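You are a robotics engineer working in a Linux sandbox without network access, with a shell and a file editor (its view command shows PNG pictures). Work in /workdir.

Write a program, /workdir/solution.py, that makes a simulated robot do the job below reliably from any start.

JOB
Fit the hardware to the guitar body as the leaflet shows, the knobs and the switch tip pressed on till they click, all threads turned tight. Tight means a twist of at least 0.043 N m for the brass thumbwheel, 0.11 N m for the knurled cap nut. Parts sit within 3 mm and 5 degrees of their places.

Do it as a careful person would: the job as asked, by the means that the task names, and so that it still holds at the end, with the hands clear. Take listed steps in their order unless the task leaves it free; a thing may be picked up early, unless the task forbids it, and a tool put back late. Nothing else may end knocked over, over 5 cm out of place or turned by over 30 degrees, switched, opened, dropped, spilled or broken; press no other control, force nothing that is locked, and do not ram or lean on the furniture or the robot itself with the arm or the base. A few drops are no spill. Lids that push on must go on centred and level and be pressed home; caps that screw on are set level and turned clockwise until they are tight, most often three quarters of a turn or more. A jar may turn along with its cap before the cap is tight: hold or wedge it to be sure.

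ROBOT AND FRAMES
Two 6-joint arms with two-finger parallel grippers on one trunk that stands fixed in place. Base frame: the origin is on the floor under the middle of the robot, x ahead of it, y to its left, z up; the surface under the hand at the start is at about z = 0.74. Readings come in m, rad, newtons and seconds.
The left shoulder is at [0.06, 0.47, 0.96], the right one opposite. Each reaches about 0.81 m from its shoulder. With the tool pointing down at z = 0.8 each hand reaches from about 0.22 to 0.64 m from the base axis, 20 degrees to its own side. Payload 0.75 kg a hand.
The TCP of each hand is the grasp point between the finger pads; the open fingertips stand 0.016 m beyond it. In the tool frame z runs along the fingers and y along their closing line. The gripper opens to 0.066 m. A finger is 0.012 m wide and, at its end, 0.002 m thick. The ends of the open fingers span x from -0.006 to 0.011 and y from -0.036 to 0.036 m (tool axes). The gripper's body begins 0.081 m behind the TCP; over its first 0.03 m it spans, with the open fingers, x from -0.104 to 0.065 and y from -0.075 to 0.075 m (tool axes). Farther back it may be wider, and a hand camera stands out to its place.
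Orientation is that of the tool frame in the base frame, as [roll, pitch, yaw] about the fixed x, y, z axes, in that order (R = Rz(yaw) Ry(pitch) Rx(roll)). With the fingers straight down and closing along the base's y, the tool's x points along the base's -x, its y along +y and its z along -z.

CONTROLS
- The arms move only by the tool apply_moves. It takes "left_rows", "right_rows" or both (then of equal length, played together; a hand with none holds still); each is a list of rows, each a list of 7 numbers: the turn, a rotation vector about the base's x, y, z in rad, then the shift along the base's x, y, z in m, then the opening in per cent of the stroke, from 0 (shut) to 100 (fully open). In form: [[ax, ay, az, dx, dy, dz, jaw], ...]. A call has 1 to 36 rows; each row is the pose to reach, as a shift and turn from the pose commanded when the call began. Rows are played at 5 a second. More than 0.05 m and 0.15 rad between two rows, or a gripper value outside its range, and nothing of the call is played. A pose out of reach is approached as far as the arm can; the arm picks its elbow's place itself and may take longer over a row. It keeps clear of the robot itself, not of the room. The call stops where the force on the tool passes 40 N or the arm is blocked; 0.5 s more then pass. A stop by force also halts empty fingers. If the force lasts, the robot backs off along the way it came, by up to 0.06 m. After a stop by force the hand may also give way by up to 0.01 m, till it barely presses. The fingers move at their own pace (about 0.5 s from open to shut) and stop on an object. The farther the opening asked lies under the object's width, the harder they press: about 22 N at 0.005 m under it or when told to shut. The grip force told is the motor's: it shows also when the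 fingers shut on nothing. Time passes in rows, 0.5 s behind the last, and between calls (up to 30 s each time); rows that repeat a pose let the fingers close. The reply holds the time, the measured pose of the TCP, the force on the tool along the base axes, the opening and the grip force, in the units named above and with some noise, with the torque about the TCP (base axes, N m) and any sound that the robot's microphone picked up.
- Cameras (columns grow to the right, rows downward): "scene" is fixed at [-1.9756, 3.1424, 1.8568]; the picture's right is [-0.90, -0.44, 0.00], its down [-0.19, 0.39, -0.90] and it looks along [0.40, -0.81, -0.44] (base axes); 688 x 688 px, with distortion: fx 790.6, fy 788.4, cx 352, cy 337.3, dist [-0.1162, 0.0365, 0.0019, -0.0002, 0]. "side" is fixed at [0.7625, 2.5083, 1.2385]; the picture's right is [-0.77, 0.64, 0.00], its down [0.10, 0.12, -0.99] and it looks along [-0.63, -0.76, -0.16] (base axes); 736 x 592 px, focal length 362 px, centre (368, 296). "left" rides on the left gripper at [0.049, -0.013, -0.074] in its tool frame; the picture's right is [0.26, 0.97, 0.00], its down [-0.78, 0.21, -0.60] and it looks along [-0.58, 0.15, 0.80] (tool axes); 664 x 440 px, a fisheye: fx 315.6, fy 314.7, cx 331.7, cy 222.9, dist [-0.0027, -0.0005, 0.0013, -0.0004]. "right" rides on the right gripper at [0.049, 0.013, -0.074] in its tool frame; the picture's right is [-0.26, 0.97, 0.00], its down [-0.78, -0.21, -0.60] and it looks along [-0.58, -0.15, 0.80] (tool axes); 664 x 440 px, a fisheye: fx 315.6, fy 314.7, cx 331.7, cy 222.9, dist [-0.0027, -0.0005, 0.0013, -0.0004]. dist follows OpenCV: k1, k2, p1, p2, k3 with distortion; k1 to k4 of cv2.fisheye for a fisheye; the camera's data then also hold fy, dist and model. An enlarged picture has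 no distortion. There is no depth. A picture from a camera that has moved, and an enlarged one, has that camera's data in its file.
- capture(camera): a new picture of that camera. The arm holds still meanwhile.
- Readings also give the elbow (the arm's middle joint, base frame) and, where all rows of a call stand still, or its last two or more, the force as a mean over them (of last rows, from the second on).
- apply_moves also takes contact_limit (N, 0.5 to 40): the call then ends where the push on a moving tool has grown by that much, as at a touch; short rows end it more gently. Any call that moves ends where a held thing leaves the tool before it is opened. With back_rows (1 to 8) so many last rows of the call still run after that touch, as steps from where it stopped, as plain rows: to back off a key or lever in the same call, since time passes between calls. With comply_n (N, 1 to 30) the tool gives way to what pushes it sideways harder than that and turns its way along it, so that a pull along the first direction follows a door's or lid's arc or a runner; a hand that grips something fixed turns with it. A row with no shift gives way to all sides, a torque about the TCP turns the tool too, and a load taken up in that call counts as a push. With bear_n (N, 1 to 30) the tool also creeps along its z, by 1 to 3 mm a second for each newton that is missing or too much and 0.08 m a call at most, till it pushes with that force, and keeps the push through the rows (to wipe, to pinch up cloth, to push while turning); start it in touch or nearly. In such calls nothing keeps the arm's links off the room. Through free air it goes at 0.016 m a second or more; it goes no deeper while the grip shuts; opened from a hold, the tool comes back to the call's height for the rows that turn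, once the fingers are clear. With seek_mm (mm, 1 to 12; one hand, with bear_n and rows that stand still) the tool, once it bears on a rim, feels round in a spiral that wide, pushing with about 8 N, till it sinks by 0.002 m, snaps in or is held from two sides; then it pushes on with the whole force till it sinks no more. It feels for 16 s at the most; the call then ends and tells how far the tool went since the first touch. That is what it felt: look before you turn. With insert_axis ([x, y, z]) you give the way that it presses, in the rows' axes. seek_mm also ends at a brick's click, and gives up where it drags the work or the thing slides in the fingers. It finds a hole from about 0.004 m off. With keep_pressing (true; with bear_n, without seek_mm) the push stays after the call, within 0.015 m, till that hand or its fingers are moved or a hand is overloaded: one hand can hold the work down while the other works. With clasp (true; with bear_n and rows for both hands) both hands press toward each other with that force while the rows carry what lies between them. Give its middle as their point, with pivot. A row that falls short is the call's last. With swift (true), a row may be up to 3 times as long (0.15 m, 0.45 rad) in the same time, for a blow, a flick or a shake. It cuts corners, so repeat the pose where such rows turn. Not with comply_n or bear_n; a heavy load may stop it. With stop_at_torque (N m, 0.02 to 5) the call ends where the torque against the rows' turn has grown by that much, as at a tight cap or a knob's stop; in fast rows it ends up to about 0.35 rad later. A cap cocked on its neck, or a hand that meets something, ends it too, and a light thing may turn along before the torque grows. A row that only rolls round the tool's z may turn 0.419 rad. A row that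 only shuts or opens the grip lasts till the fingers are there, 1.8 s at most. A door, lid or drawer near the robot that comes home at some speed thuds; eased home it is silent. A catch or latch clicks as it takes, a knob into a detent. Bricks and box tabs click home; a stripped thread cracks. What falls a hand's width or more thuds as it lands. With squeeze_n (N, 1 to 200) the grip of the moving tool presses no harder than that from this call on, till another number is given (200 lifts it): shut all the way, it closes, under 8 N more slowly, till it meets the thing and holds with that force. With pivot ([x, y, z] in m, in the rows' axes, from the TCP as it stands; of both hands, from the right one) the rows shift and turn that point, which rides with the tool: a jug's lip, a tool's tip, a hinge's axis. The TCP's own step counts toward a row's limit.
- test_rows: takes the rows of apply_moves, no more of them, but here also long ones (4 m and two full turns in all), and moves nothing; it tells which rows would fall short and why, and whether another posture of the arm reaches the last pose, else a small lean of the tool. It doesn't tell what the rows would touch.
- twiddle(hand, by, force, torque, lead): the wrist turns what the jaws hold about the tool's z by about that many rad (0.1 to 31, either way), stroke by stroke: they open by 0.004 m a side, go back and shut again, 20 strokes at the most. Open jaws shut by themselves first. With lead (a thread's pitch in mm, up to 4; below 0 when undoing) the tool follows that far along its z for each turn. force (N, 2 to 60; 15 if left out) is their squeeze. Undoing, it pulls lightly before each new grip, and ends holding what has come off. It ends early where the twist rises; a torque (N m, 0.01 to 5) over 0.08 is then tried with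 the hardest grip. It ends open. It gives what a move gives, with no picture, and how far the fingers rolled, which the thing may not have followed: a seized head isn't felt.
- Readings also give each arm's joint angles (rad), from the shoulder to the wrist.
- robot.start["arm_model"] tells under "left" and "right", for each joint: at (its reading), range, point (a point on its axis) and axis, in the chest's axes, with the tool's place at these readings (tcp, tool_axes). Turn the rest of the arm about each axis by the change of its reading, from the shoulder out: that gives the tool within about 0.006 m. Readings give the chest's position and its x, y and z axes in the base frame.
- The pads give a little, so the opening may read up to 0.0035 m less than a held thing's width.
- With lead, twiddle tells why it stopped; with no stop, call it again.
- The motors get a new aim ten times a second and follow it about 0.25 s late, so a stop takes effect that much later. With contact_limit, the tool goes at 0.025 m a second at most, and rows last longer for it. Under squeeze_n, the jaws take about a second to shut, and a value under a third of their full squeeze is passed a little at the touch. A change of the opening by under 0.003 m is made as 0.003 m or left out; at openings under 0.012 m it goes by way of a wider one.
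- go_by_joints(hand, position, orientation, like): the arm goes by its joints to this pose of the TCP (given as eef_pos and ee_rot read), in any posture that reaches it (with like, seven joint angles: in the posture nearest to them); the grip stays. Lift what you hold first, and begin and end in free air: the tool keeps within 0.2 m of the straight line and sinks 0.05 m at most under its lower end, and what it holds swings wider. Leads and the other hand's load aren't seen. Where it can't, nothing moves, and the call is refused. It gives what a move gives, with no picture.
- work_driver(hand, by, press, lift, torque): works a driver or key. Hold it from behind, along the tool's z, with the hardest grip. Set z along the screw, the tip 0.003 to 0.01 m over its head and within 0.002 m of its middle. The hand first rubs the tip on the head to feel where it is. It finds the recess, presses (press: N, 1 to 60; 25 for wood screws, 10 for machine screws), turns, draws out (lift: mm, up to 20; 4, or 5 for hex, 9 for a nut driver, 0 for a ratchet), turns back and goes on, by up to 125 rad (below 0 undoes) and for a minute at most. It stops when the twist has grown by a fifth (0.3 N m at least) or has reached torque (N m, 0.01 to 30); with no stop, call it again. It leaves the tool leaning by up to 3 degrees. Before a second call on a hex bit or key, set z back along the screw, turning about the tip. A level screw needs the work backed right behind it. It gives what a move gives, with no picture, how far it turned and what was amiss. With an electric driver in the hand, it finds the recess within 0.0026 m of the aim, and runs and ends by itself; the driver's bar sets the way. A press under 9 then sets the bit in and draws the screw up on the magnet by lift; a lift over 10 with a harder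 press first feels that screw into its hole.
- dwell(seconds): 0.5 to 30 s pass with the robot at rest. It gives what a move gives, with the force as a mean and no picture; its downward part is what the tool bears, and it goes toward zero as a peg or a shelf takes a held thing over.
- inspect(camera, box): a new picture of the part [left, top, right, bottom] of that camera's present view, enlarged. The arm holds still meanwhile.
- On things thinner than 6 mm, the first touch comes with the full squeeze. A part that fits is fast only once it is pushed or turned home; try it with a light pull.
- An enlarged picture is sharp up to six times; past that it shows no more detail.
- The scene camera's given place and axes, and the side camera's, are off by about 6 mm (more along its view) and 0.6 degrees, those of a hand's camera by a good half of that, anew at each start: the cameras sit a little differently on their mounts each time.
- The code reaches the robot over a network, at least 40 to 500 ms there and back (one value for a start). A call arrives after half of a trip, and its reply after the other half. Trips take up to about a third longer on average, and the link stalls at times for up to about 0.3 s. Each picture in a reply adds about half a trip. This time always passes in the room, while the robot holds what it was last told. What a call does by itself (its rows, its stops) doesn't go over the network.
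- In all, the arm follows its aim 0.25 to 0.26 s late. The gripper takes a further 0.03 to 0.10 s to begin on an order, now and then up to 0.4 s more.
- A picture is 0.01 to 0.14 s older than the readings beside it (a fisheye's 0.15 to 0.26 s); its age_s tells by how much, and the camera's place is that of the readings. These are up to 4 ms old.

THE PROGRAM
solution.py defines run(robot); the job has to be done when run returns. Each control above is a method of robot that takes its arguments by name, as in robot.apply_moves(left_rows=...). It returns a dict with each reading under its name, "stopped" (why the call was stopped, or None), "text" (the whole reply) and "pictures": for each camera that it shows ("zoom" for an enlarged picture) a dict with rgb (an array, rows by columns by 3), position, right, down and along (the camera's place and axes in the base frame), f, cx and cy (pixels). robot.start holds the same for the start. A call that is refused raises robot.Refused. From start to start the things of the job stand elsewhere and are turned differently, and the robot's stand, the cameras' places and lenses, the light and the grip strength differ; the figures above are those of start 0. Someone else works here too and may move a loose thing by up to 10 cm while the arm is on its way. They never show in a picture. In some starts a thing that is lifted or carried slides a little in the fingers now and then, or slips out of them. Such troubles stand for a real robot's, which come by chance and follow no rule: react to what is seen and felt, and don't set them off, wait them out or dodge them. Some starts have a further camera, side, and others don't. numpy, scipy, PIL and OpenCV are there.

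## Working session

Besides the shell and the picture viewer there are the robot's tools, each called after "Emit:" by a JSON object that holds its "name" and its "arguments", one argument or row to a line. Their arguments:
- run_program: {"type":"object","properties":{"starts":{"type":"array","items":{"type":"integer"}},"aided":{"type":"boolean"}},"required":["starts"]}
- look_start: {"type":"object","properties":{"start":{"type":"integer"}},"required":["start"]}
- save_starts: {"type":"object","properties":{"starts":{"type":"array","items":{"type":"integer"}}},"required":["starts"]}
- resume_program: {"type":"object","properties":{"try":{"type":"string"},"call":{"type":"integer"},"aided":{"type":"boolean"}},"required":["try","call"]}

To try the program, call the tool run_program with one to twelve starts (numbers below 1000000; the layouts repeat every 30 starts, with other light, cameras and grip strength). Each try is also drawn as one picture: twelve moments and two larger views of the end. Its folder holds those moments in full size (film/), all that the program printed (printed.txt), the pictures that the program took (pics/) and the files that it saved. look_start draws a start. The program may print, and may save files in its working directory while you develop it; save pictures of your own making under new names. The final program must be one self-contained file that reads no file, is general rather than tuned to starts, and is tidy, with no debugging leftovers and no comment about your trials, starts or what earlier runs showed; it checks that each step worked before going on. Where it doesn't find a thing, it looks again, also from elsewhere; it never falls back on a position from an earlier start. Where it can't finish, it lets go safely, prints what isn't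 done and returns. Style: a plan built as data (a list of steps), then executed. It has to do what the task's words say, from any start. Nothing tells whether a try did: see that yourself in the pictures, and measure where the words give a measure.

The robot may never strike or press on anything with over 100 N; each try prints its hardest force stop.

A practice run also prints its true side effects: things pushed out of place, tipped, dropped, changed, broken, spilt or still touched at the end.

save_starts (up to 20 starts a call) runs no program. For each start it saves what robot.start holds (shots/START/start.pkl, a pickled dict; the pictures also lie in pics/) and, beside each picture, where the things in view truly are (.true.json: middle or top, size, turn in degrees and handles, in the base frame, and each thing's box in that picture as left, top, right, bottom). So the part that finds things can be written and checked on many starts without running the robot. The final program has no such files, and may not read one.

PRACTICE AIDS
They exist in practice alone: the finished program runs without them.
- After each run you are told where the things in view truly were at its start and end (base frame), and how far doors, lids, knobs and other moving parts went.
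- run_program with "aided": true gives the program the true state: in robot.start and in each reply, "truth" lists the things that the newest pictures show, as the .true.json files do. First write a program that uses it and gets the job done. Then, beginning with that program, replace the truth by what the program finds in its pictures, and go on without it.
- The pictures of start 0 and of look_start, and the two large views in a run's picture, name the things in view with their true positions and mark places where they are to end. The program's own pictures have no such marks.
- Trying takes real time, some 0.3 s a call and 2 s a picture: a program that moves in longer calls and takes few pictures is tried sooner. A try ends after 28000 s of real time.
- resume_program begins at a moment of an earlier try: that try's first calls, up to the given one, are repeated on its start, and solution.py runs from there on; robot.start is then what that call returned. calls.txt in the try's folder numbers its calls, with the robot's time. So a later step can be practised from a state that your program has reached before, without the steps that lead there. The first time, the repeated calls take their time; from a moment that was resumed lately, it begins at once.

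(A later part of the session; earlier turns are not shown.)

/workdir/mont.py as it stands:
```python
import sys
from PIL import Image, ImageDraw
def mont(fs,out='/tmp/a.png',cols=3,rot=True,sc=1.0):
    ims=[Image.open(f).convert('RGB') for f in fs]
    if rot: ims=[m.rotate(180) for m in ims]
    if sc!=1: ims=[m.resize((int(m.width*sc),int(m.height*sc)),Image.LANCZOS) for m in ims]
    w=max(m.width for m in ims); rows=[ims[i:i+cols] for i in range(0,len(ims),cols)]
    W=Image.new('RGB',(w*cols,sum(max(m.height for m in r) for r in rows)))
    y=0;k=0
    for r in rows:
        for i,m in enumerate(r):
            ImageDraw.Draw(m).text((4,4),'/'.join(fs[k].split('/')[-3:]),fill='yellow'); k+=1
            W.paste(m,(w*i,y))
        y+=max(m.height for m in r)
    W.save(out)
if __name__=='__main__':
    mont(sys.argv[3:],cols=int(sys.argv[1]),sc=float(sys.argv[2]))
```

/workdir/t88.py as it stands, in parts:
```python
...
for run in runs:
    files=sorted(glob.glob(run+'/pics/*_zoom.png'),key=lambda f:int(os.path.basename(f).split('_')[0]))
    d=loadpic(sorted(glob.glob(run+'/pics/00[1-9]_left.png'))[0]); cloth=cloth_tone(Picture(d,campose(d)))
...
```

Emit:
{"name": "run_program", "arguments": {
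  "starts": [416,400,402,405,407,408,409,411,412,413,414,415],
  "aided": false
}}

```text
start 416: the program ran to its end; ended at 1118 s after 682 calls; force stops 0; side effects: none; picture: runs/035_start416/film.png
truly, at the start (base frame, m): cream pickup middle [0.415, 0.29, 0.753], turned -55.0 degrees; black pickup middle [0.323, 0.292, 0.753], turned -170.0 degrees; bridge middle [0.732, 0.308, 0.747], turned -24.0 degrees; stop tailpiece middle [0.593, 0.336, 0.747], turned -2.0 degrees; brass thumbwheel middle [0.472, -0.287, 0.759], turned 77.0 degrees; brass thumbwheel middle [0.461, -0.331, 0.759], turned 77.0 degrees; knurled cap nut middle [0.371, -0.371, 0.747], turned 179.0 degrees; knurled cap nut middle [0.66, -0.38, 0.747], turned -46.0 degrees; control knob middle [0.719, -0.461, 0.748], turned -14.0 degrees; guitar body middle [0.568, -0.014, 0.773], turned -90.0 degrees; peg board middle [0.49, -0.337, 0.75], turned -103.0 degrees
truly, at the end (base frame, m): cream pickup middle [0.436, 0.042, 0.781], turned -124.0 degrees; black pickup middle [0.388, -0.027, 0.781], turned -124.0 degrees; bridge middle [0.362, -0.068, 0.797], turned -124.0 degrees; stop tailpiece middle [0.336, -0.106, 0.794], turned -124.0 degrees; brass thumbwheel middle [0.392, -0.088, 0.787], turned 174.0 degrees; brass thumbwheel middle [0.331, -0.047, 0.787], turned 81.0 degrees; knurled cap nut middle [0.302, -0.083, 0.805], turned 12.0 degrees; knurled cap nut middle [0.37, -0.129, 0.805], turned 148.0 degrees; control knob middle [0.244, -0.07, 0.794], turned 59.0 degrees; control knob middle [0.27, -0.01, 0.794], turned -106.0 degrees; switch tip middle [0.321, 0.03, 0.805], turned -77.0 degrees; peg board middle [0.49, -0.337, 0.75], turned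 -103.0 degrees; pole piece middle [0.225, 0.673, 0.758], turned 90.0 degrees; pole piece middle [0.225, 0.701, 0.758], turned 90.0 degrees; wound coil middle [0.31, 0.705, 0.747], turned -86.0 degrees; pickup cover middle [0.4, 0.7, 0.752], turned -93.0 degrees
done: look over the table
done: bring the guitar body within reach
done: thumbwheel onto the near post
done: thumbwheel onto the far post
done: bridge onto the posts
done: tailpiece onto the studs
done: cap nut onto the near stud
done: cap nut onto the far stud
cream pickup into the neck cavity: the cream pickup slipped out of the fingers
done: cream pickup into the neck cavity
done: black pickup into the bridge cavity
done: knob onto the first shaft
done: knob onto the second shaft
done: switch tip onto the lever

start 400: the program ran to its end; ended at 1200 s after 699 calls; force stops 0; side effects: none; picture: runs/035_start400/film.png
truly, at the start (base frame, m): cream pickup middle [0.353, 0.121, 0.753], turned 176.0 degrees; black pickup middle [0.477, 0.247, 0.753], turned -63.0 degrees; bridge middle [0.516, 0.383, 0.747], turned -74.0 degrees; stop tailpiece middle [0.607, 0.316, 0.747], turned 177.0 degrees; brass thumbwheel middle [0.509, -0.28, 0.759], turned 86.0 degrees; brass thumbwheel middle [0.505, -0.325, 0.759], turned 86.0 degrees; knurled cap nut middle [0.538, -0.417, 0.749], turned -91.0 degrees; knurled cap nut middle [0.654, -0.342, 0.747], turned -142.0 degrees; control knob middle [0.694, -0.39, 0.748], turned -127.0 degrees; control knob middle [0.296, -0.421, 0.748], turned 179.0 degrees; guitar body middle [0.568, -0.014, 0.773], turned -90.0 degrees; peg board middle [0.535, -0.327, 0.75], turned -94.0 degrees
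truly, at the end (base frame, m): cream pickup middle [0.436, 0.041, 0.781], turned -123.0 degrees; black pickup middle [0.389, -0.029, 0.781], turned -123.0 degrees; bridge middle [0.363, -0.07, 0.797], turned 57.0 degrees; stop tailpiece middle [0.338, -0.107, 0.794], turned -124.0 degrees; brass thumbwheel middle [0.394, -0.09, 0.787], turned 18.0 degrees; brass thumbwheel middle [0.332, -0.049, 0.787], turned 130.0 degrees; knurled cap nut middle [0.372, -0.13, 0.805], turned 136.0 degrees; knurled cap nut middle [0.303, -0.085, 0.805], turned -175.0 degrees; control knob middle [0.245, -0.073, 0.794], turned -102.0 degrees; control knob middle [0.271, -0.013, 0.794], turned -123.0 degrees; switch tip middle [0.321, 0.028, 0.804], turned -41.0 degrees; pole piece middle [0.225, 0.673, 0.758], turned 90.0 degrees; peg board middle [0.535, -0.327, 0.75], turned -94.0 degrees; pole piece middle [0.225, 0.701, 0.758], turned 90.0 degrees; wound coil middle [0.31, 0.705, 0.747], turned -86.0 degrees; drilled block middle [0.225, 0.715, 0.747], turned -90.0 degrees
done: look over the table
done: bring the guitar body within reach
done: thumbwheel onto the near post
done: thumbwheel onto the far post
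done: bridge onto the posts
done: tailpiece onto the studs
done: cap nut onto the near stud
done: cap nut onto the far stud
done: cream pickup into the neck cavity
done: black pickup into the bridge cavity
done: knob onto the first shaft
done: knob onto the second shaft
done: switch tip onto the lever

start 402: the program ran to its end; ended at 1081 s after 654 calls; force stops 0; side effects: none; picture: runs/035_start402/film.png
truly, at the start (base frame, m): cream pickup middle [0.387, 0.299, 0.753], turned 71.0 degrees; black pickup middle [0.524, 0.461, 0.753], turned -126.0 degrees; bridge middle [0.533, 0.351, 0.747], turned 49.0 degrees; stop tailpiece middle [0.622, 0.23, 0.747], turned -85.0 degrees; brass thumbwheel middle [0.508, -0.278, 0.759], turned 84.0 degrees; brass thumbwheel middle [0.503, -0.322, 0.759], turned 84.0 degrees; knurled cap nut middle [0.39, -0.235, 0.747], turned -16.0 degrees; knurled cap nut middle [0.402, -0.401, 0.747], turned 179.0 degrees; control knob middle [0.303, -0.339, 0.748], turned 77.0 degrees; control knob middle [0.766, -0.379, 0.748], turned -100.0 degrees; switch tip middle [0.715, -0.251, 0.748], turned 58.0 degrees; peg board middle [0.533, -0.326, 0.75], turned -96.0 degrees; guitar body middle [0.568, -0.014, 0.773], turned -90.0 degrees
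truly, at the end (base frame, m): cream pickup middle [0.431, 0.038, 0.781], turned 58.0 degrees; black pickup middle [0.386, -0.032, 0.781], turned -122.0 degrees; bridge middle [0.36, -0.073, 0.797], turned -122.0 degrees; stop tailpiece middle [0.336, -0.113, 0.794], turned -122.0 degrees; brass thumbwheel middle [0.392, -0.093, 0.787], turned 97.0 degrees; brass thumbwheel middle [0.329, -0.054, 0.787], turned 91.0 degrees; knurled cap nut middle [0.371, -0.134, 0.805], turned 142.0 degrees; knurled cap nut middle [0.301, -0.091, 0.805], turned 11.0 degrees; control knob middle [0.267, -0.019, 0.794], turned 119.0 degrees; control knob middle [0.243, -0.08, 0.794], turned -48.0 degrees; switch tip middle [0.317, 0.023, 0.805], turned 101.0 degrees; pole piece middle [0.225, 0.673, 0.758], turned 90.0 degrees; peg board middle [0.533, -0.325, 0.75], turned -96.0 degrees; pole piece middle [0.225, 0.701, 0.758], turned 90.0 degrees; wound coil middle [0.31, 0.705, 0.747], turned -86.0 degrees; pickup cover middle [0.4, 0.7, 0.752], turned -93.0 degrees
done: look over the table
done: bring the guitar body within reach
done: thumbwheel onto the near post
done: thumbwheel onto the far post
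done: bridge onto the posts
done: tailpiece onto the studs
done: cap nut onto the near stud
done: cap nut onto the far stud
done: cream pickup into the neck cavity
done: black pickup into the bridge cavity
done: knob onto the first shaft
done: knob onto the second shaft
done: switch tip onto the lever

start 405: the program ran to its end; ended at 977 s after 616 calls; force stops 0; side effects: none; picture: runs/035_start405/film.png
truly, at the start (base frame, m): cream pickup middle [0.346, 0.413, 0.753], turned 13.0 degrees; black pickup middle [0.642, 0.339, 0.753], turned 58.0 degrees; bridge middle [0.721, 0.251, 0.747], turned -109.0 degrees; stop tailpiece middle [0.443, 0.35, 0.747], turned 123.0 degrees; brass thumbwheel middle [0.496, -0.277, 0.759], turned 99.0 degrees; brass thumbwheel middle [0.503, -0.321, 0.759], turned 99.0 degrees; knurled cap nut middle [0.67, -0.319, 0.747], turned 2.0 degrees; knurled cap nut middle [0.369, -0.383, 0.747], turned -5.0 degrees; control knob middle [0.413, -0.259, 0.748], turned -73.0 degrees; control knob middle [0.638, -0.45, 0.748], turned -91.0 degrees; switch tip middle [0.363, -0.27, 0.748], turned -121.0 degrees; guitar body middle [0.568, -0.014, 0.773], turned -90.0 degrees; peg board middle [0.533, -0.317, 0.75], turned -81.0 degrees
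truly, at the end (base frame, m): cream pickup middle [0.434, 0.039, 0.781], turned 57.0 degrees; black pickup middle [0.388, -0.03, 0.781], turned 57.0 degrees; bridge middle [0.362, -0.071, 0.797], turned -123.0 degrees; stop tailpiece middle [0.337, -0.109, 0.794], turned 56.0 degrees; brass thumbwheel middle [0.392, -0.091, 0.787], turned 125.0 degrees; brass thumbwheel middle [0.331, -0.051, 0.787], turned 106.0 degrees; knurled cap nut middle [0.37, -0.132, 0.805], turned 170.0 degrees; knurled cap nut middle [0.302, -0.087, 0.805], turned -176.0 degrees; control knob middle [0.269, -0.015, 0.794], turned -20.0 degrees; control knob middle [0.244, -0.075, 0.794], turned -34.0 degrees; switch tip middle [0.32, 0.026, 0.804], turned -93.0 degrees; pole piece middle [0.225, 0.673, 0.758], turned 90.0 degrees; peg board middle [0.531, -0.317, 0.75], turned -80.0 degrees; pole piece middle [0.225, 0.701, 0.758], turned 90.0 degrees; wound coil middle [0.31, 0.705, 0.747], turned -86.0 degrees; pickup cover middle [0.4, 0.7, 0.752], turned -93.0 degrees
done: look over the table
done: bring the guitar body within reach
done: thumbwheel onto the near post
done: thumbwheel onto the far post
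done: bridge onto the posts
done: tailpiece onto the studs
done: cap nut onto the near stud
done: cap nut onto the far stud
done: cream pickup into the neck cavity
done: black pickup into the bridge cavity
done: knob onto the first shaft
done: knob onto the second shaft
done: switch tip onto the lever

start 407: the program ran to its end; ended at 1127 s after 607 calls; force stops 0; side effects: none; picture: runs/035_start407/film.png
truly, at the start (base frame, m): cream pickup middle [0.326, 0.136, 0.753], turned -112.0 degrees; black pickup middle [0.373, 0.27, 0.753], turned -113.0 degrees; bridge middle [0.677, 0.267, 0.747], turned 35.0 degrees; stop tailpiece middle [0.528, 0.264, 0.747], turned -98.0 degrees; brass thumbwheel middle [0.371, -0.307, 0.759], turned 111.0 degrees; brass thumbwheel middle [0.387, -0.349, 0.759], turned 111.0 degrees; knurled cap nut middle [0.419, -0.355, 0.757], turned -118.0 degrees; knurled cap nut middle [0.611, -0.426, 0.747], turned -59.0 degrees; control knob middle [0.654, -0.419, 0.748], turned 74.0 degrees; control knob middle [0.579, -0.265, 0.748], turned 57.0 degrees; switch tip middle [0.655, -0.252, 0.748], turned -138.0 degrees; peg board middle [0.415, -0.339, 0.75], turned -69.0 degrees; guitar body middle [0.568, -0.014, 0.773], turned -90.0 degrees
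truly, at the end (base frame, m): cream pickup middle [0.436, 0.044, 0.781], turned -124.0 degrees; black pickup middle [0.389, -0.026, 0.781], turned -124.0 degrees; bridge middle [0.362, -0.065, 0.797], turned 56.0 degrees; stop tailpiece middle [0.336, -0.104, 0.794], turned -125.0 degrees; brass thumbwheel middle [0.393, -0.087, 0.787], turned 146.0 degrees; brass thumbwheel middle [0.331, -0.045, 0.787], turned -170.0 degrees; knurled cap nut middle [0.37, -0.127, 0.805], turned 87.0 degrees; knurled cap nut middle [0.302, -0.081, 0.805], turned 141.0 degrees; control knob middle [0.244, -0.069, 0.794], turned 144.0 degrees; control knob middle [0.27, -0.009, 0.794], turned 112.0 degrees; switch tip middle [0.322, 0.031, 0.805], turned -76.0 degrees; peg board middle [0.414, -0.339, 0.75], turned -69.0 degrees; pole piece middle [0.225, 0.673, 0.758], turned 90.0 degrees; wound coil middle [0.31, 0.705, 0.747], turned -86.0 degrees; pickup cover middle [0.4, 0.7, 0.752], turned -93.0 degrees; drilled block middle [0.225, 0.715, 0.747], turned -90.0 degrees
done: look over the table
done: bring the guitar body within reach
done: thumbwheel onto the near post
done: thumbwheel onto the far post
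done: bridge onto the posts
done: tailpiece onto the studs
done: cap nut onto the near stud
done: cap nut onto the far stud
done: cream pickup into the neck cavity
done: black pickup into the bridge cavity
done: knob onto the first shaft
done: knob onto the second shaft
done: switch tip onto the lever

start 408: the program ran to its end; ended at 966 s after 612 calls; force stops 0; side effects: none; picture: runs/035_start408/film.png
truly, at the start (base frame, m): cream pickup middle [0.461, 0.202, 0.753], turned -97.0 degrees; black pickup middle [0.524, 0.374, 0.753], turned -9.0 degrees; bridge middle [0.454, 0.28, 0.747], turned -98.0 degrees; stop tailpiece middle [0.683, 0.216, 0.747], turned -81.0 degrees; brass thumbwheel middle [0.486, -0.375, 0.759], turned 92.0 degrees; brass thumbwheel middle [0.488, -0.42, 0.759], turned 92.0 degrees; knurled cap nut middle [0.607, -0.375, 0.747], turned -173.0 degrees; knurled cap nut middle [0.364, -0.356, 0.747], turned 43.0 degrees; control knob middle [0.646, -0.427, 0.748], turned -95.0 degrees; control knob middle [0.747, -0.408, 0.748], turned -135.0 degrees; switch tip middle [0.67, -0.298, 0.748], turned 130.0 degrees; peg board middle [0.518, -0.419, 0.75], turned -88.0 degrees; guitar body middle [0.568, -0.064, 0.773], turned -90.0 degrees
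truly, at the end (base frame, m): cream pickup middle [0.44, 0.034, 0.781], turned -129.0 degrees; black pickup middle [0.387, -0.031, 0.781], turned 51.0 degrees; bridge middle [0.357, -0.069, 0.797], turned 51.0 degrees; stop tailpiece middle [0.328, -0.105, 0.794], turned -129.0 degrees; brass thumbwheel middle [0.386, -0.093, 0.787], turned 130.0 degrees; brass thumbwheel middle [0.328, -0.046, 0.787], turned 85.0 degrees; knurled cap nut middle [0.36, -0.131, 0.805], turned 5.0 degrees; knurled cap nut middle [0.296, -0.079, 0.805], turned -125.0 degrees; control knob middle [0.271, -0.004, 0.794], turned -30.0 degrees; control knob middle [0.24, -0.062, 0.794], turned -69.0 degrees; switch tip middle [0.325, 0.031, 0.804], turned 168.0 degrees; pole piece middle [0.225, 0.623, 0.758], turned 90.0 degrees; pole piece middle [0.225, 0.651, 0.758], turned 90.0 degrees; peg board middle [0.517, -0.419, 0.75], turned -87.0 degrees; wound coil middle [0.31, 0.655, 0.747], turned -86.0 degrees; drilled block middle [0.225, 0.665, 0.747], turned -90.0 degrees
done: look over the table
done: bring the guitar body within reach
done: thumbwheel onto the near post
done: thumbwheel onto the far post
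done: bridge onto the posts
done: tailpiece onto the studs
done: cap nut onto the near stud
done: cap nut onto the far stud
done: cream pickup into the neck cavity
done: black pickup into the bridge cavity
done: knob onto the first shaft
done: knob onto the second shaft
done: switch tip onto the lever

start 409: the program ran to its end; ended at 913 s after 570 calls; force stops 0; side effects: none; picture: runs/035_start409/film.png
truly, at the start (base frame, m): cream pickup middle [0.636, 0.388, 0.753], turned 38.0 degrees; black pickup middle [0.464, 0.281, 0.753], turned 22.0 degrees; bridge middle [0.3, 0.244, 0.747], turned -54.0 degrees; stop tailpiece middle [0.496, 0.414, 0.747], turned -59.0 degrees; brass thumbwheel middle [0.494, -0.271, 0.759], turned 74.0 degrees; brass thumbwheel middle [0.481, -0.314, 0.759], turned 74.0 degrees; knurled cap nut middle [0.585, -0.461, 0.747], turned 157.0 degrees; knurled cap nut middle [0.466, -0.438, 0.747], turned -30.0 degrees; control knob middle [0.386, -0.213, 0.748], turned -12.0 degrees; control knob middle [0.627, -0.338, 0.748], turned -14.0 degrees; switch tip middle [0.518, -0.481, 0.748], turned -73.0 degrees; peg board middle [0.51, -0.322, 0.75], turned -106.0 degrees; guitar body middle [0.568, -0.014, 0.773], turned -90.0 degrees
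truly, at the end (base frame, m): cream pickup middle [0.441, 0.046, 0.781], turned 57.0 degrees; black pickup middle [0.394, -0.025, 0.781], turned 56.0 degrees; bridge middle [0.368, -0.064, 0.797], turned 56.0 degrees; stop tailpiece middle [0.342, -0.102, 0.794], turned -124.0 degrees; brass thumbwheel middle [0.399, -0.085, 0.787], turned 44.0 degrees; brass thumbwheel middle [0.337, -0.044, 0.787], turned 120.0 degrees; knurled cap nut middle [0.376, -0.125, 0.805], turned -14.0 degrees; knurled cap nut middle [0.308, -0.08, 0.805], turned 162.0 degrees; control knob middle [0.276, -0.008, 0.794], turned -4.0 degrees; control knob middle [0.25, -0.067, 0.794], turned 42.0 degrees; switch tip middle [0.327, 0.033, 0.805], turned -2.0 degrees; peg board middle [0.51, -0.322, 0.75], turned -106.0 degrees; pole piece middle [0.225, 0.673, 0.758], turned 90.0 degrees; pole piece middle [0.225, 0.701, 0.758], turned 90.0 degrees; wound coil middle [0.31, 0.705, 0.747], turned -86.0 degrees; pickup cover middle [0.4, 0.7, 0.752], turned -93.0 degrees
done: look over the table
done: bring the guitar body within reach
done: thumbwheel onto the near post
done: thumbwheel onto the far post
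done: bridge onto the posts
done: tailpiece onto the studs
done: cap nut onto the near stud
done: cap nut onto the far stud
done: cream pickup into the neck cavity
done: black pickup into the bridge cavity
done: knob onto the first shaft
done: knob onto the second shaft
done: switch tip onto the lever

start 411: the program ran to its end; ended at 1655 s after 925 calls; force stops 0; side effects: none; picture: runs/035_start411/film.png
truly, at the start (base frame, m): cream pickup middle [0.583, 0.178, 0.753], turned -91.0 degrees; black pickup middle [0.385, 0.19, 0.753], turned 173.0 degrees; bridge middle [0.615, 0.278, 0.747], turned 92.0 degrees; stop tailpiece middle [0.593, 0.363, 0.747], turned 38.0 degrees; brass thumbwheel middle [0.492, -0.368, 0.759], turned 90.0 degrees; knurled cap nut middle [0.539, -0.367, 0.76], turned 128.0 degrees; control knob middle [0.361, -0.178, 0.748], turned 98.0 degrees; control knob middle [0.638, -0.305, 0.748], turned 41.0 degrees; switch tip middle [0.616, -0.357, 0.748], turned 160.0 degrees; guitar body middle [0.618, -0.064, 0.773], turned -90.0 degrees; peg board middle [0.523, -0.412, 0.75], turned -90.0 degrees
truly, at the end (base frame, m): cream pickup middle [0.455, 0.019, 0.781], turned -133.0 degrees; black pickup middle [0.397, -0.042, 0.781], turned -133.0 degrees; bridge middle [0.364, -0.077, 0.797], turned 46.0 degrees; stop tailpiece middle [0.332, -0.111, 0.794], turned 46.0 degrees; brass thumbwheel middle [0.391, -0.102, 0.787], turned 158.0 degrees; brass thumbwheel middle [0.337, -0.051, 0.787], turned 124.0 degrees; knurled cap nut middle [0.302, -0.082, 0.805], turned -20.0 degrees; knurled cap nut middle [0.362, -0.138, 0.805], turned -35.0 degrees; control knob middle [0.247, -0.06,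 0.794], turned 112.0 degrees; control knob middle [0.283, -0.005, 0.794], turned 41.0 degrees; switch tip middle [0.34, 0.026, 0.805], turned -159.0 degrees; pole piece middle [0.275, 0.623, 0.758], turned 90.0 degrees; pole piece middle [0.275, 0.651, 0.758], turned 90.0 degrees; peg board middle [0.522, -0.413, 0.75], turned -90.0 degrees; drilled block middle [0.275, 0.665, 0.747], turned -90.0 degrees; wound coil middle [0.36, 0.655, 0.747], turned -86.0 degrees
done: look over the table
done: bring the guitar body within reach
done: thumbwheel onto the near post
done: thumbwheel onto the far post
bridge onto the posts: the bridge slipped out of the fingers
done: bridge onto the posts
done: tailpiece onto the studs
done: cap nut onto the near stud
cap nut onto the far stud: the cap nut slipped out of the fingers
done: cap nut onto the far stud
done: cream pickup into the neck cavity
done: black pickup into the bridge cavity
done: knob onto the first shaft
done: knob onto the second shaft
done: switch tip onto the lever

start 412: the program ran to its end; ended at 1121 s after 626 calls; force stops 0; side effects: none; picture: runs/035_start412/film.png
truly, at the start (base frame, m): cream pickup middle [0.424, 0.338, 0.753], turned -63.0 degrees; black pickup middle [0.554, 0.419, 0.753], turned 88.0 degrees; bridge middle [0.55, 0.222, 0.747], turned 77.0 degrees; stop tailpiece middle [0.658, 0.343, 0.747], turned 23.0 degrees; brass thumbwheel middle [0.396, -0.295, 0.759], turned 103.0 degrees; brass thumbwheel middle [0.406, -0.339, 0.759], turned 103.0 degrees; knurled cap nut middle [0.389, -0.179, 0.747], turned -112.0 degrees; knurled cap nut middle [0.668, -0.302, 0.747], turned 117.0 degrees; control knob middle [0.741, -0.298, 0.748], turned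 -8.0 degrees; control knob middle [0.578, -0.365, 0.748], turned -105.0 degrees; switch tip middle [0.467, -0.449, 0.748], turned -92.0 degrees; peg board middle [0.436, -0.332, 0.75], turned -77.0 degrees; guitar body middle [0.568, -0.014, 0.773], turned -90.0 degrees
truly, at the end (base frame, m): cream pickup middle [0.437, 0.048, 0.781], turned -125.0 degrees; black pickup middle [0.39, -0.022, 0.781], turned -125.0 degrees; bridge middle [0.363, -0.061, 0.797], turned 56.0 degrees; stop tailpiece middle [0.336, -0.099, 0.794], turned 55.0 degrees; brass thumbwheel middle [0.393, -0.082, 0.787], turned 130.0 degrees; brass thumbwheel middle [0.332, -0.04, 0.787], turned 142.0 degrees; knurled cap nut middle [0.303, -0.076, 0.805], turned 47.0 degrees; knurled cap nut middle [0.37, -0.122, 0.805], turned -57.0 degrees; control knob middle [0.245, -0.063, 0.794], turned 60.0 degrees; control knob middle [0.271, -0.003, 0.794], turned -50.0 degrees; switch tip middle [0.322, 0.037, 0.804], turned -33.0 degrees; peg board middle [0.435, -0.332, 0.75], turned -77.0 degrees; pole piece middle [0.225, 0.673, 0.758], turned 90.0 degrees; pole piece middle [0.225, 0.701, 0.758], turned 90.0 degrees; wound coil middle [0.31, 0.705, 0.747], turned -86.0 degrees; pickup cover middle [0.4, 0.7, 0.752], turned -93.0 degrees
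done: look over the table
done: bring the guitar body within reach
done: thumbwheel onto the near post
done: thumbwheel onto the far post
done: bridge onto the posts
done: tailpiece onto the studs
done: cap nut onto the near stud
done: cap nut onto the far stud
done: cream pickup into the neck cavity
done: black pickup into the bridge cavity
done: knob onto the first shaft
done: knob onto the second shaft
done: switch tip onto the lever

start 413: the program ran to its end; ended at 1164 s after 679 calls; force stops 0; side effects: none; picture: runs/035_start413/film.png
truly, at the start (base frame, m): cream pickup middle [0.353, 0.25, 0.753], turned 107.0 degrees; black pickup middle [0.467, 0.28, 0.753], turned -43.0 degrees; bridge middle [0.643, 0.443, 0.747], turned 100.0 degrees; stop tailpiece middle [0.578, 0.26, 0.747], turned -6.0 degrees; brass thumbwheel middle [0.455, -0.3, 0.759], turned 90.0 degrees; brass thumbwheel middle [0.455, -0.345, 0.759], turned 90.0 degrees; knurled cap nut middle [0.483, -0.25, 0.747], turned -94.0 degrees; knurled cap nut middle [0.519, -0.444, 0.747], turned 157.0 degrees; control knob middle [0.625, -0.355, 0.748], turned 14.0 degrees; control knob middle [0.644, -0.296, 0.748], turned 82.0 degrees; switch tip middle [0.636, -0.234, 0.748], turned 137.0 degrees; guitar body middle [0.568, -0.014, 0.773], turned -90.0 degrees; peg board middle [0.485, -0.345, 0.75], turned -90.0 degrees
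truly, at the end (base frame, m): cream pickup middle [0.438, 0.042, 0.781], turned 56.0 degrees; black pickup middle [0.391, -0.027, 0.781], turned -124.0 degrees; bridge middle [0.364, -0.068, 0.797], turned 56.0 degrees; stop tailpiece middle [0.339, -0.105, 0.794], turned 56.0 degrees; brass thumbwheel middle [0.395, -0.088, 0.787], turned 44.0 degrees; brass thumbwheel middle [0.334, -0.047, 0.787], turned 150.0 degrees; knurled cap nut middle [0.305, -0.083, 0.805], turned 69.0 degrees; knurled cap nut middle [0.373, -0.128, 0.805], turned -9.0 degrees; control knob middle [0.273, -0.01, 0.794], turned 71.0 degrees; control knob middle [0.247, -0.07, 0.794], turned 137.0 degrees; switch tip middle [0.324, 0.03, 0.804], turned 146.0 degrees; peg board middle [0.484, -0.345, 0.75], turned -90.0 degrees; wound coil middle [0.31, 0.705, 0.747], turned -86.0 degrees; pickup cover middle [0.4, 0.7, 0.752], turned -93.0 degrees; drilled block middle [0.225, 0.715, 0.747], turned -90.0 degrees
done: look over the table
done: bring the guitar body within reach
done: thumbwheel onto the near post
done: thumbwheel onto the far post
done: bridge onto the posts
done: tailpiece onto the studs
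done: cap nut onto the near stud
done: cap nut onto the far stud
done: cream pickup into the neck cavity
done: black pickup into the bridge cavity
done: knob onto the first shaft
done: knob onto the second shaft
done: switch tip onto the lever

start 414: the program ran to its end; ended at 994 s after 625 calls; force stops 0; side effects: none; picture: runs/035_start414/film.png
truly, at the start (base frame, m): cream pickup middle [0.507, 0.316, 0.753], turned 172.0 degrees; black pickup middle [0.597, 0.481, 0.753], turned -105.0 degrees; bridge middle [0.685, 0.263, 0.747], turned -82.0 degrees; stop tailpiece middle [0.357, 0.342, 0.747], turned 35.0 degrees; brass thumbwheel middle [0.369, -0.316, 0.759], turned 90.0 degrees; brass thumbwheel middle [0.369, -0.361, 0.759], turned 90.0 degrees; knurled cap nut middle [0.379, -0.1, 0.747], turned -131.0 degrees; control knob middle [0.662, -0.338, 0.748], turned -67.0 degrees; control knob middle [0.535, -0.283, 0.748], turned 173.0 degrees; switch tip middle [0.444, -0.331, 0.755], turned -36.0 degrees; peg board middle [0.399, -0.361, 0.75], turned -90.0 degrees; guitar body middle [0.568, -0.014, 0.773], turned -90.0 degrees
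truly, at the end (base frame, m): cream pickup middle [0.438, 0.042, 0.781], turned -124.0 degrees; black pickup middle [0.39, -0.028, 0.781], turned -124.0 degrees; bridge middle [0.364, -0.068, 0.797], turned -124.0 degrees; stop tailpiece middle [0.338, -0.106, 0.794], turned -125.0 degrees; brass thumbwheel middle [0.394, -0.089, 0.787], turned 115.0 degrees; brass thumbwheel middle [0.333, -0.047, 0.787], turned 95.0 degrees; knurled cap nut middle [0.304, -0.083, 0.805], turned 26.0 degrees; knurled cap nut middle [0.372, -0.129, 0.805], turned 25.0 degrees; control knob middle [0.246, -0.07, 0.794], turned -13.0 degrees; control knob middle [0.272, -0.01, 0.794], turned -130.0 degrees; switch tip middle [0.324, 0.03, 0.804], turned -97.0 degrees; peg board middle [0.395, -0.358, 0.75], turned -91.0 degrees; pole piece middle [0.225, 0.673, 0.758], turned 90.0 degrees; pole piece middle [0.225, 0.701, 0.758], turned 90.0 degrees; wound coil middle [0.31, 0.705, 0.747], turned -86.0 degrees; pickup cover middle [0.4, 0.7, 0.752], turned -93.0 degrees
done: look over the table
done: bring the guitar body within reach
done: thumbwheel onto the near post
done: thumbwheel onto the far post
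done: bridge onto the posts
done: tailpiece onto the studs
done: cap nut onto the near stud
done: cap nut onto the far stud
done: cream pickup into the neck cavity
done: black pickup into the bridge cavity
done: knob onto the first shaft
done: knob onto the second shaft
done: switch tip onto the lever

start 415: the program ran to its end; ended at 1002 s after 610 calls; force stops 0; side effects: none; picture: runs/035_start415/film.png
truly, at the start (base frame, m): cream pickup middle [0.572, 0.256, 0.753], turned 19.0 degrees; black pickup middle [0.291, 0.347, 0.753], turned 2.0 degrees; bridge middle [0.464, 0.285, 0.747], turned -107.0 degrees; stop tailpiece middle [0.319, 0.132, 0.747], turned -54.0 degrees; brass thumbwheel middle [0.461, -0.279, 0.759], turned 102.0 degrees; brass thumbwheel middle [0.47, -0.323, 0.759], turned 102.0 degrees; knurled cap nut middle [0.661, -0.422, 0.747], turned -73.0 degrees; knurled cap nut middle [0.388, -0.138, 0.747], turned 53.0 degrees; control knob middle [0.623, -0.309, 0.748], turned -7.0 degrees; control knob middle [0.679, -0.465, 0.748], turned -160.0 degrees; switch tip middle [0.419, -0.368, 0.748], turned -5.0 degrees; peg board middle [0.499, -0.317, 0.75], turned -78.0 degrees; guitar body middle [0.568, -0.014, 0.773], turned -90.0 degrees
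truly, at the end (base frame, m): cream pickup middle [0.432, 0.045, 0.781], turned 55.0 degrees; black pickup middle [0.383, -0.023, 0.781], turned -125.0 degrees; bridge middle [0.356, -0.063, 0.797], turned -125.0 degrees; stop tailpiece middle [0.329, -0.1, 0.794], turned -126.0 degrees; brass thumbwheel middle [0.386, -0.084, 0.787], turned 124.0 degrees; brass thumbwheel middle [0.326, -0.042, 0.787], turned 145.0 degrees; knurled cap nut middle [0.363, -0.124, 0.805], turned 127.0 degrees; knurled cap nut middle [0.296, -0.077, 0.805], turned -147.0 degrees; control knob middle [0.265, -0.004, 0.794], turned 49.0 degrees; control knob middle [0.238, -0.063, 0.794], turned -96.0 degrees; switch tip middle [0.318, 0.035, 0.805], turned 48.0 degrees; peg board middle [0.499, -0.317, 0.75], turned -78.0 degrees; pole piece middle [0.225, 0.673, 0.758], turned 90.0 degrees; pole piece middle [0.225, 0.701, 0.758], turned 90.0 degrees; wound coil middle [0.31, 0.705, 0.747], turned -86.0 degrees; pickup cover middle [0.4, 0.7, 0.752], turned -93.0 degrees
done: look over the table
done: bring the guitar body within reach
done: thumbwheel onto the near post
done: thumbwheel onto the far post
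done: bridge onto the posts
done: tailpiece onto the studs
done: cap nut onto the near stud
done: cap nut onto the far stud
done: cream pickup into the neck cavity
done: black pickup into the bridge cavity
done: knob onto the first shaft
done: knob onto the second shaft
done: switch tip onto the lever
```

View /workdir/runs/035_start411/film.png

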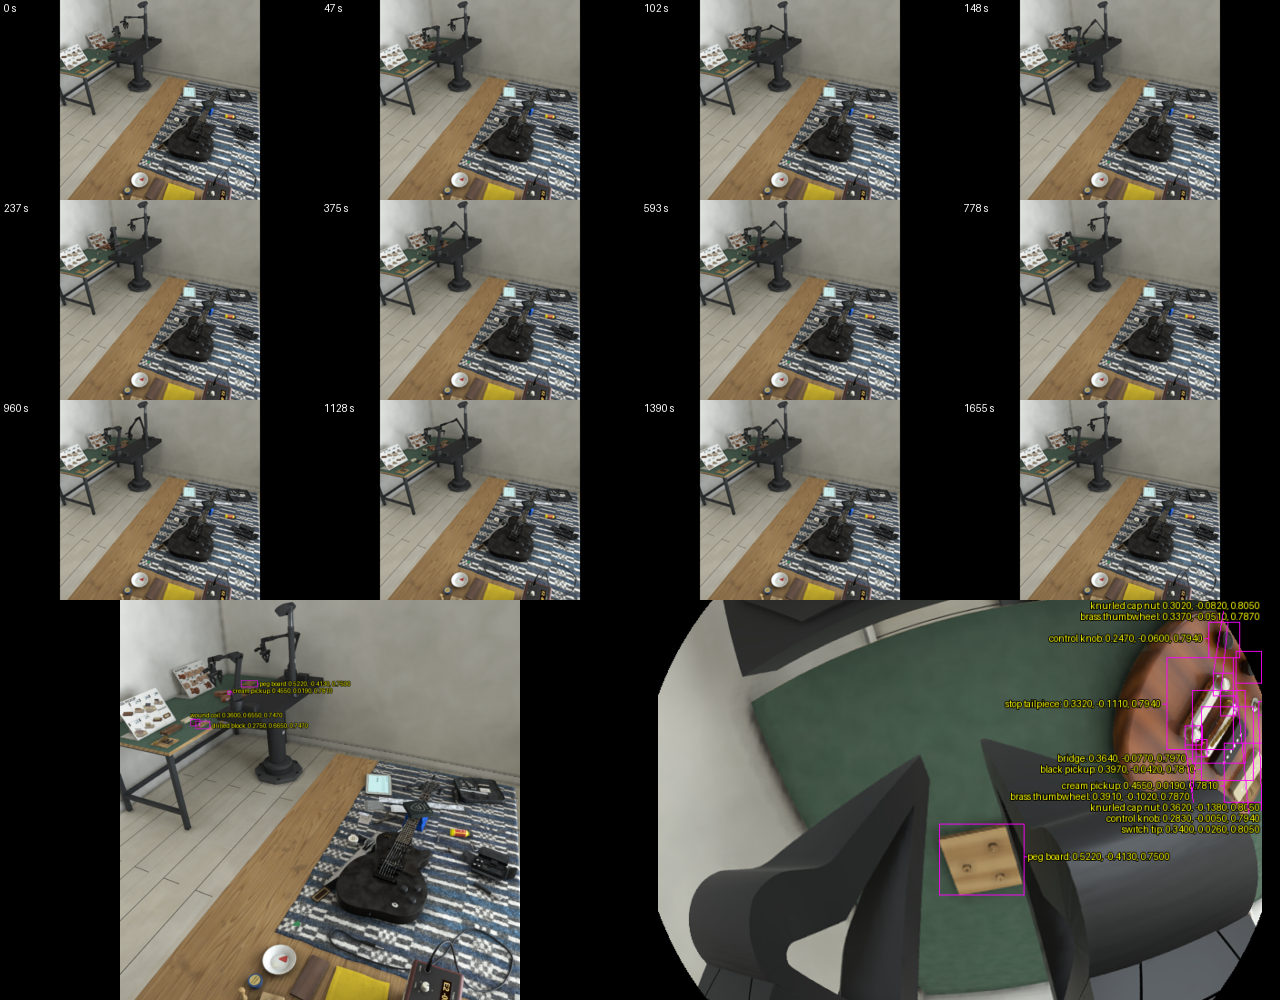

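```bash
cd /workdir; cmp solution.py /tmp/final_035.py && echo same; for d in runs/035_*; do echo "$d $(ls $d/pics | wc -l) pics; $(grep -c . $d/printed.txt) lines; $(grep -v '^done' $d/printed.txt | tr '\n' '|')"; done; cat /tmp/mont.py; head -20 runs/035_start411/calls.txt | cut -c1-200; ls runs/035_start411 runs/035_start411/film
```

```text
same
runs/035_start400 230 pics; 13 lines; 
runs/035_start402 210 pics; 13 lines; 
runs/035_start405 200 pics; 13 lines; 
runs/035_start407 200 pics; 13 lines; 
runs/035_start408 198 pics; 13 lines; 
runs/035_start409 190 pics; 13 lines; 
runs/035_start411 348 pics; 15 lines; bridge onto the posts: the bridge slipped out of the fingers|cap nut onto the far stud: the cap nut slipped out of the fingers|
runs/035_start412 208 pics; 13 lines; 
runs/035_start413 234 pics; 13 lines; 
runs/035_start414 206 pics; 13 lines; 
runs/035_start415 202 pics; 13 lines; 
runs/035_start416 236 pics; 14 lines; cream pickup into the neck cavity: the cream pickup slipped out of the fingers|
import cv2,sys,numpy as np
d=sys.argv[1]; names=sys.argv[3:]
ims=[]
for n in names:
    im=cv2.imread(f'{d}/{n}_zoom.png')
    s=min(520/im.shape[1],400/im.shape[0]); im=cv2.resize(im,None,fx=s,fy=s,interpolation=cv2.INTER_AREA)
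    c=np.zeros((400,520,3),np.uint8); c[:im.shape[0],:im.shape[1]]=im
    cv2.putText(c,n,(5,25),0,0.8,(0,0,255),2); ims.append(c)
while len(ims)%3: ims.append(np.zeros_like(ims[0]))
cv2.imwrite(sys.argv[2],np.vstack([np.hstack(ims[i:i+3]) for i in range(0,len(ims),3)]))
1 2.4 s go_by_joints
2 3.5 s apply_moves
3 3.8 s capture
4 6.0 s go_by_joints
5 7.1 s apply_moves
6 7.3 s capture
7 9.9 s go_by_joints
8 11.1 s dwell
9 11.3 s capture
10 17.4 s go_by_joints
11 18.6 s dwell
12 18.8 s inspect
13 21.2 s go_by_joints
14 22.5 s dwell
15 22.7 s inspect
16 25.1 s go_by_joints
17 26.5 s apply_moves
18 26.7 s inspect
19 28.0 s apply_moves
20 29.8 s go_by_joints
runs/035_start411:
calls.txt
film
film.png
pics
printed.txt
solution.py

runs/035_start411/film:
00_0s.png
01_47s.png
02_102s.png
03_148s.png
04_237s.png
05_375s.png
06_593s.png
07_778s.png
08_960s.png
09_1128s.png
10_1390s.png
11_1655s.png
```

```bash
cd /workdir; cat > /tmp/last.py <<'E'
import cv2,glob,os,numpy as np,sys
ims=[]
for d in sorted(glob.glob('runs/035_*')):
    fs=sorted(glob.glob(d+'/pics/*_zoom.png'),key=lambda f:int(os.path.basename(f).split('_')[0]))
    im=cv2.imread(fs[-int(sys.argv[1])])[::-1,::-1]
    s=min(520/im.shape[1],400/im.shape[0]); im=cv2.resize(im,None,fx=s,fy=s,interpolation=cv2.INTER_AREA)
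    c=np.zeros((400,520,3),np.uint8); c[:im.shape[0],:im.shape[1]]=im
    cv2.putText(c,d[-3:],(5,25),0,0.8,(0,0,255),2); ims.append(c)
cv2.imwrite(sys.argv[2],np.vstack([np.hstack(ims[i:i+3]) for i in range(0,len(ims),3)]))
E
python3 /tmp/last.py 1 /tmp/last1.png; ls runs/035_start411/pics | grep zoom | tr '\n' ' ' | cut -c1-100; grep -n "inspect" runs/035_start411/calls.txt | awk '{printf "%s:%s ", NR, $2}' | cut -c1-2000
```

```text
015_zoom.json 015_zoom.png 019_zoom.json 019_zoom.png 022_zoom.json 022_zoom.png 029_zoom.json 029_z
1:18.8 2:22.7 3:26.7 4:34.2 5:39.1 6:42.8 7:92.0 8:96.5 9:105.7 10:123.5 11:142.0 12:152.6 13:169.3 14:191.3 15:198.3 16:206.4 17:225.8 18:237.3 19:256.0 20:276.8 21:298.6 22:319.9 23:357.4 24:360.9 25:390.2 26:394.7 27:403.6 28:412.1 29:418.3 30:418.7 31:431.1 32:527.0 33:527.6 34:533.4 35:541.1 36:549.5 37:554.4 38:554.8 39:573.0 40:674.6 41:675.2 42:683.8 43:695.8 44:706.7 45:710.4 46:736.5 47:737.0 48:742.2 49:742.8 50:749.0 51:749.5 52:755.9 53:773.4 54:785.0 55:790.0 56:791.0 57:805.8 58:806.3 59:812.6 60:822.0 61:827.7 62:828.6 63:843.1 64:843.7 65:852.0 66:859.6 67:867.8 68:876.2 69:884.7 70:903.4 71:910.9 72:918.8 73:929.4 74:936.8 75:956.1 76:966.0 77:971.1 78:971.5 79:998.3 80:1103.2 81:1103.9 82:1109.8 83:1120.7 84:1132.2 85:1143.8 86:1152.5 87:1170.5 88:1181.5 89:1191.8 90:1195.7 91:1223.1 92:1223.8 93:1228.9 94:1229.5 95:1235.7 96:1236.3 97:1241.6 98:1252.9 99:1265.2 100:1278.0 101:1288.9 102:1294.0 103:1294.4 104:1321.4 105:1428.5 106:1429.1 107:1437.0 108:1450.3 109:1454.9 110:1455.4 111:1467.2 112:1467.7 113:1474.1 114:1485.2 115:1496.7 116:1507.0 117:1516.5 118:1523.2 119:1524.4 120:1539.1 121:1539.6 122:1548.4 123:1557.0 124:1562.3 125:1562.7 126:1583.3 127:1593.0 128:1598.0 129:1598.4 130:1616.6 131:1628.8 132:1634.0 133:1634.4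 
```

View /tmp/last1.png

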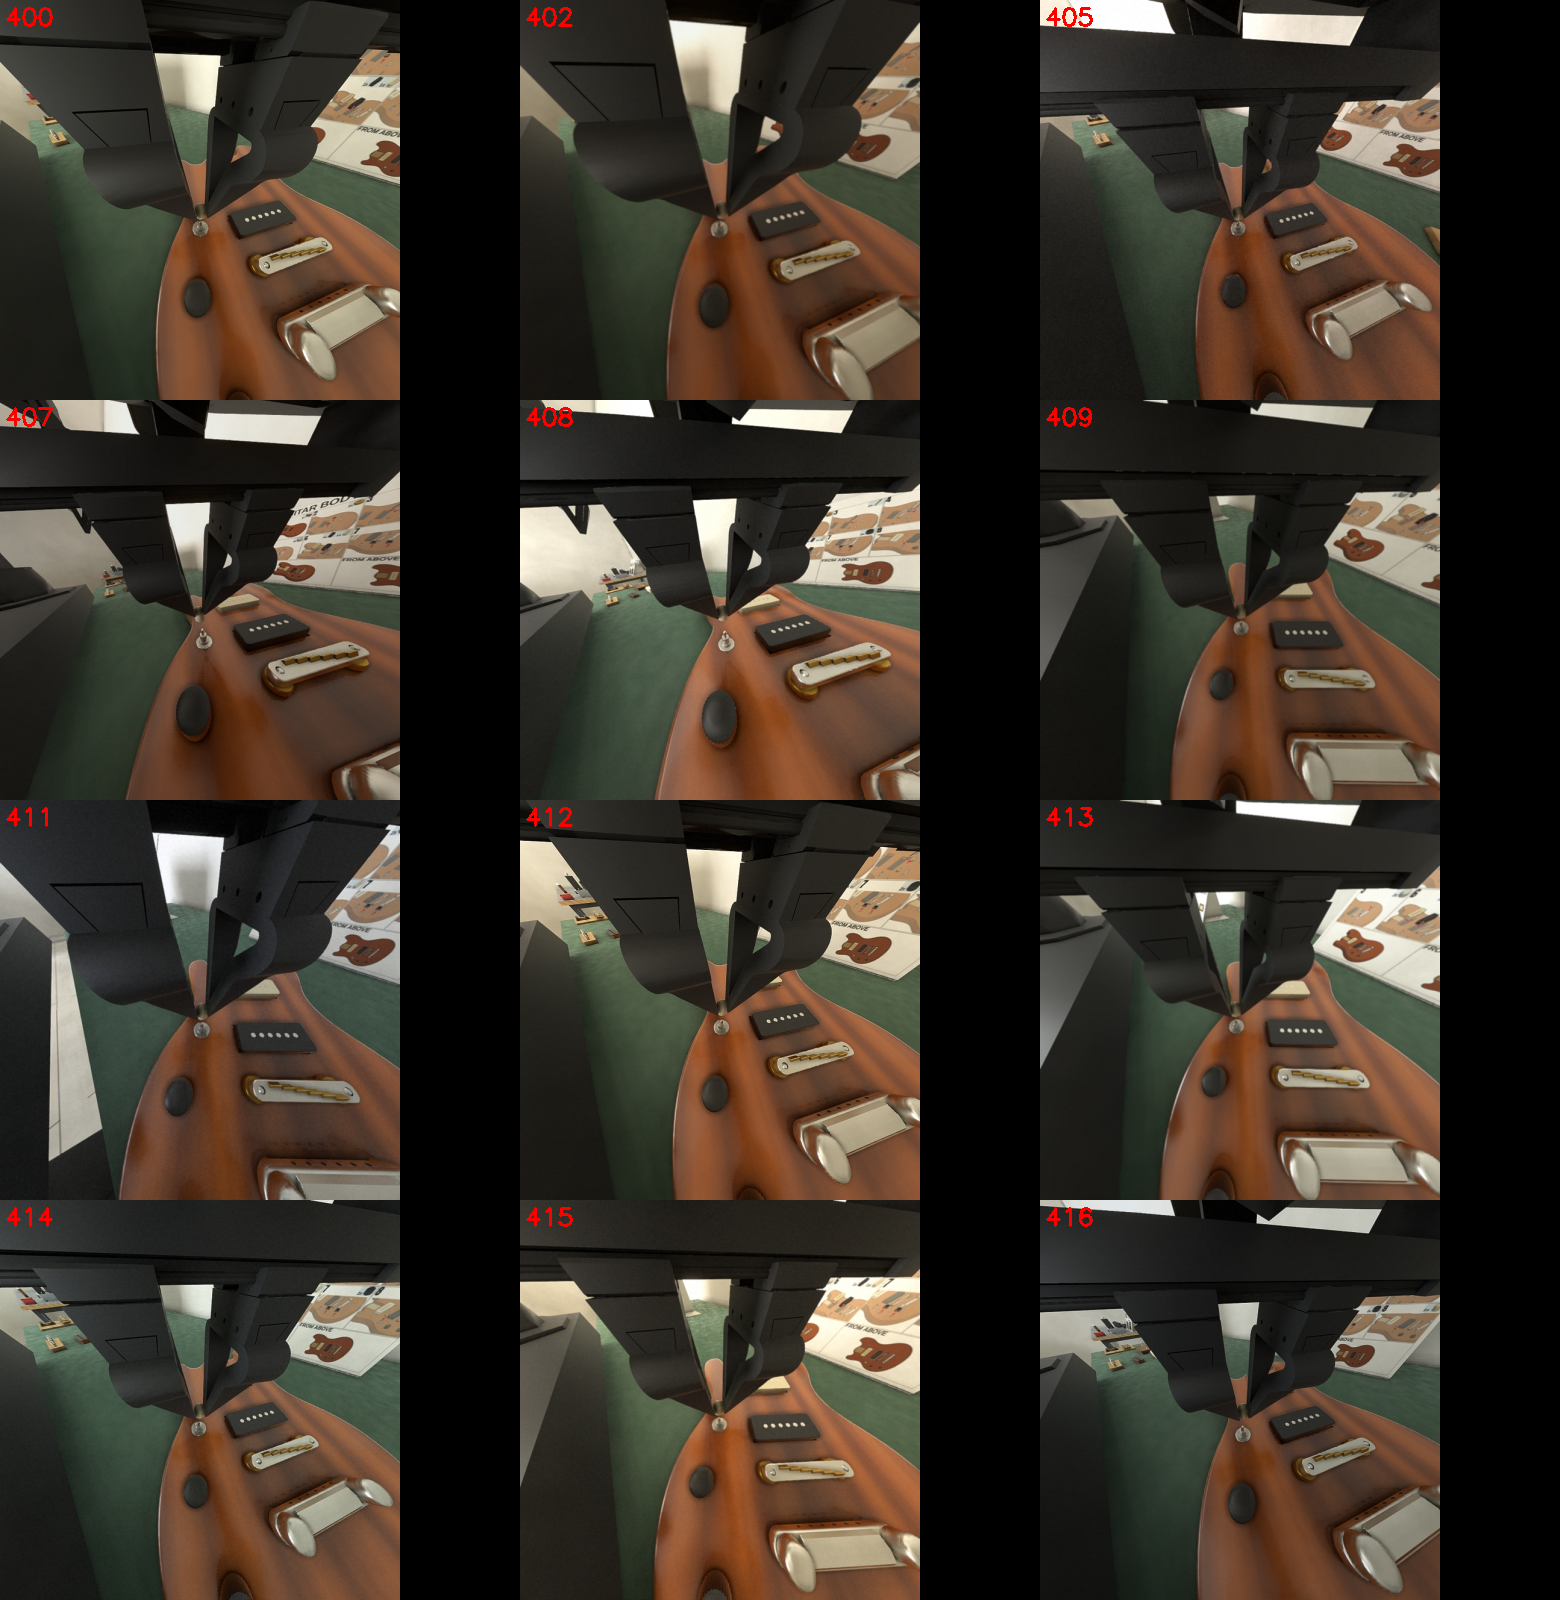

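```bash
cd /workdir; N=$(ls runs/035_start411/pics | grep 'zoom.png' | sed 's/_zoom.png//' | sort -n | sed -n '53,79p' | tr '\n' ' '); python3 - <<E
import cv2,numpy as np
ims=[]
for n in "$N".split():
    im=cv2.imread(f'runs/035_start411/pics/{n}_zoom.png')[::-1,::-1]
    s=min(260/im.shape[1],240/im.shape[0]); im=cv2.resize(im,None,fx=s,fy=s,interpolation=cv2.INTER_AREA)
    c=np.zeros((240,260,3),np.uint8); c[:im.shape[0],:im.shape[1]]=im
    cv2.putText(c,n,(5,20),0,0.6,(0,0,255),2); ims.append(c)
while len(ims)%6: ims.append(np.zeros_like(ims[0]))
cv2.imwrite('/tmp/m.png',np.vstack([np.hstack(ims[i:i+6]) for i in range(0,len(ims),6)]))
E
grep -nE "open\(|pickle|truth|imwrite|import os|import sys|print\(" solution.py; grep -niE "#.*(start [0-9]|trial|run [0-9]|earlier|debug)" solution.py; cmp solution.py runs/035_start411/solution.py && echo identical
```

```text
1256:def footprint(polygon, margin=0.0):
1272:    return footprint(shadow(part.solid), 3 * MM + part.kind.height / 3)
1335:                    part.kind = BRIDGE if yellow[footprint(shadow(part.solid))].mean() > 0.15 else TAILPIECE
1497:            floor[footprint(placed(BOARD_OUTLINE, self.board))] = TABLE_Z + BOARD_HEIGHT
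1498:        floor[footprint(placed(BODY_OUTLINE, self.guitar))] = TABLE_Z + BODY_HEIGHT
1502:        return np.any([footprint(placed(place[:2] + (CAVITY_HALF + margin) * CORNERS, self.guitar))
1527:        under = footprint(shadow(part.solid), 2 * MM)
1532:        props = [solid for solid in self.fixtures() if (footprint(shadow(solid)) & under).any()]
1542:        return any(part.middle[2] < solid[:, 2].max() and footprint(shadow(solid))[cells_of(part.middle)]
1547:        under = footprint(shadow(part.solid), 2 * MM)
1559:        body = footprint(placed(BODY_OUTLINE, self.guitar))
1562:            plain &= ~footprint(shadow(solid), gap)
1583:        body = footprint(placed(BODY_OUTLINE, self.guitar))
2162:        swept |= footprint(placed(BODY_OUTLINE, frame), 25 * MM)
2231:        bench.clear(footprint(shadow(Part(step.kind, bench.tracker.guitar @ step.seat).solid), 10 * MM))
2592:            print(f"{step.title}: {trouble}")
2611:        print("done:", left.pop(0).title)
2614:        print("NOT done:", step.title)
identical
```

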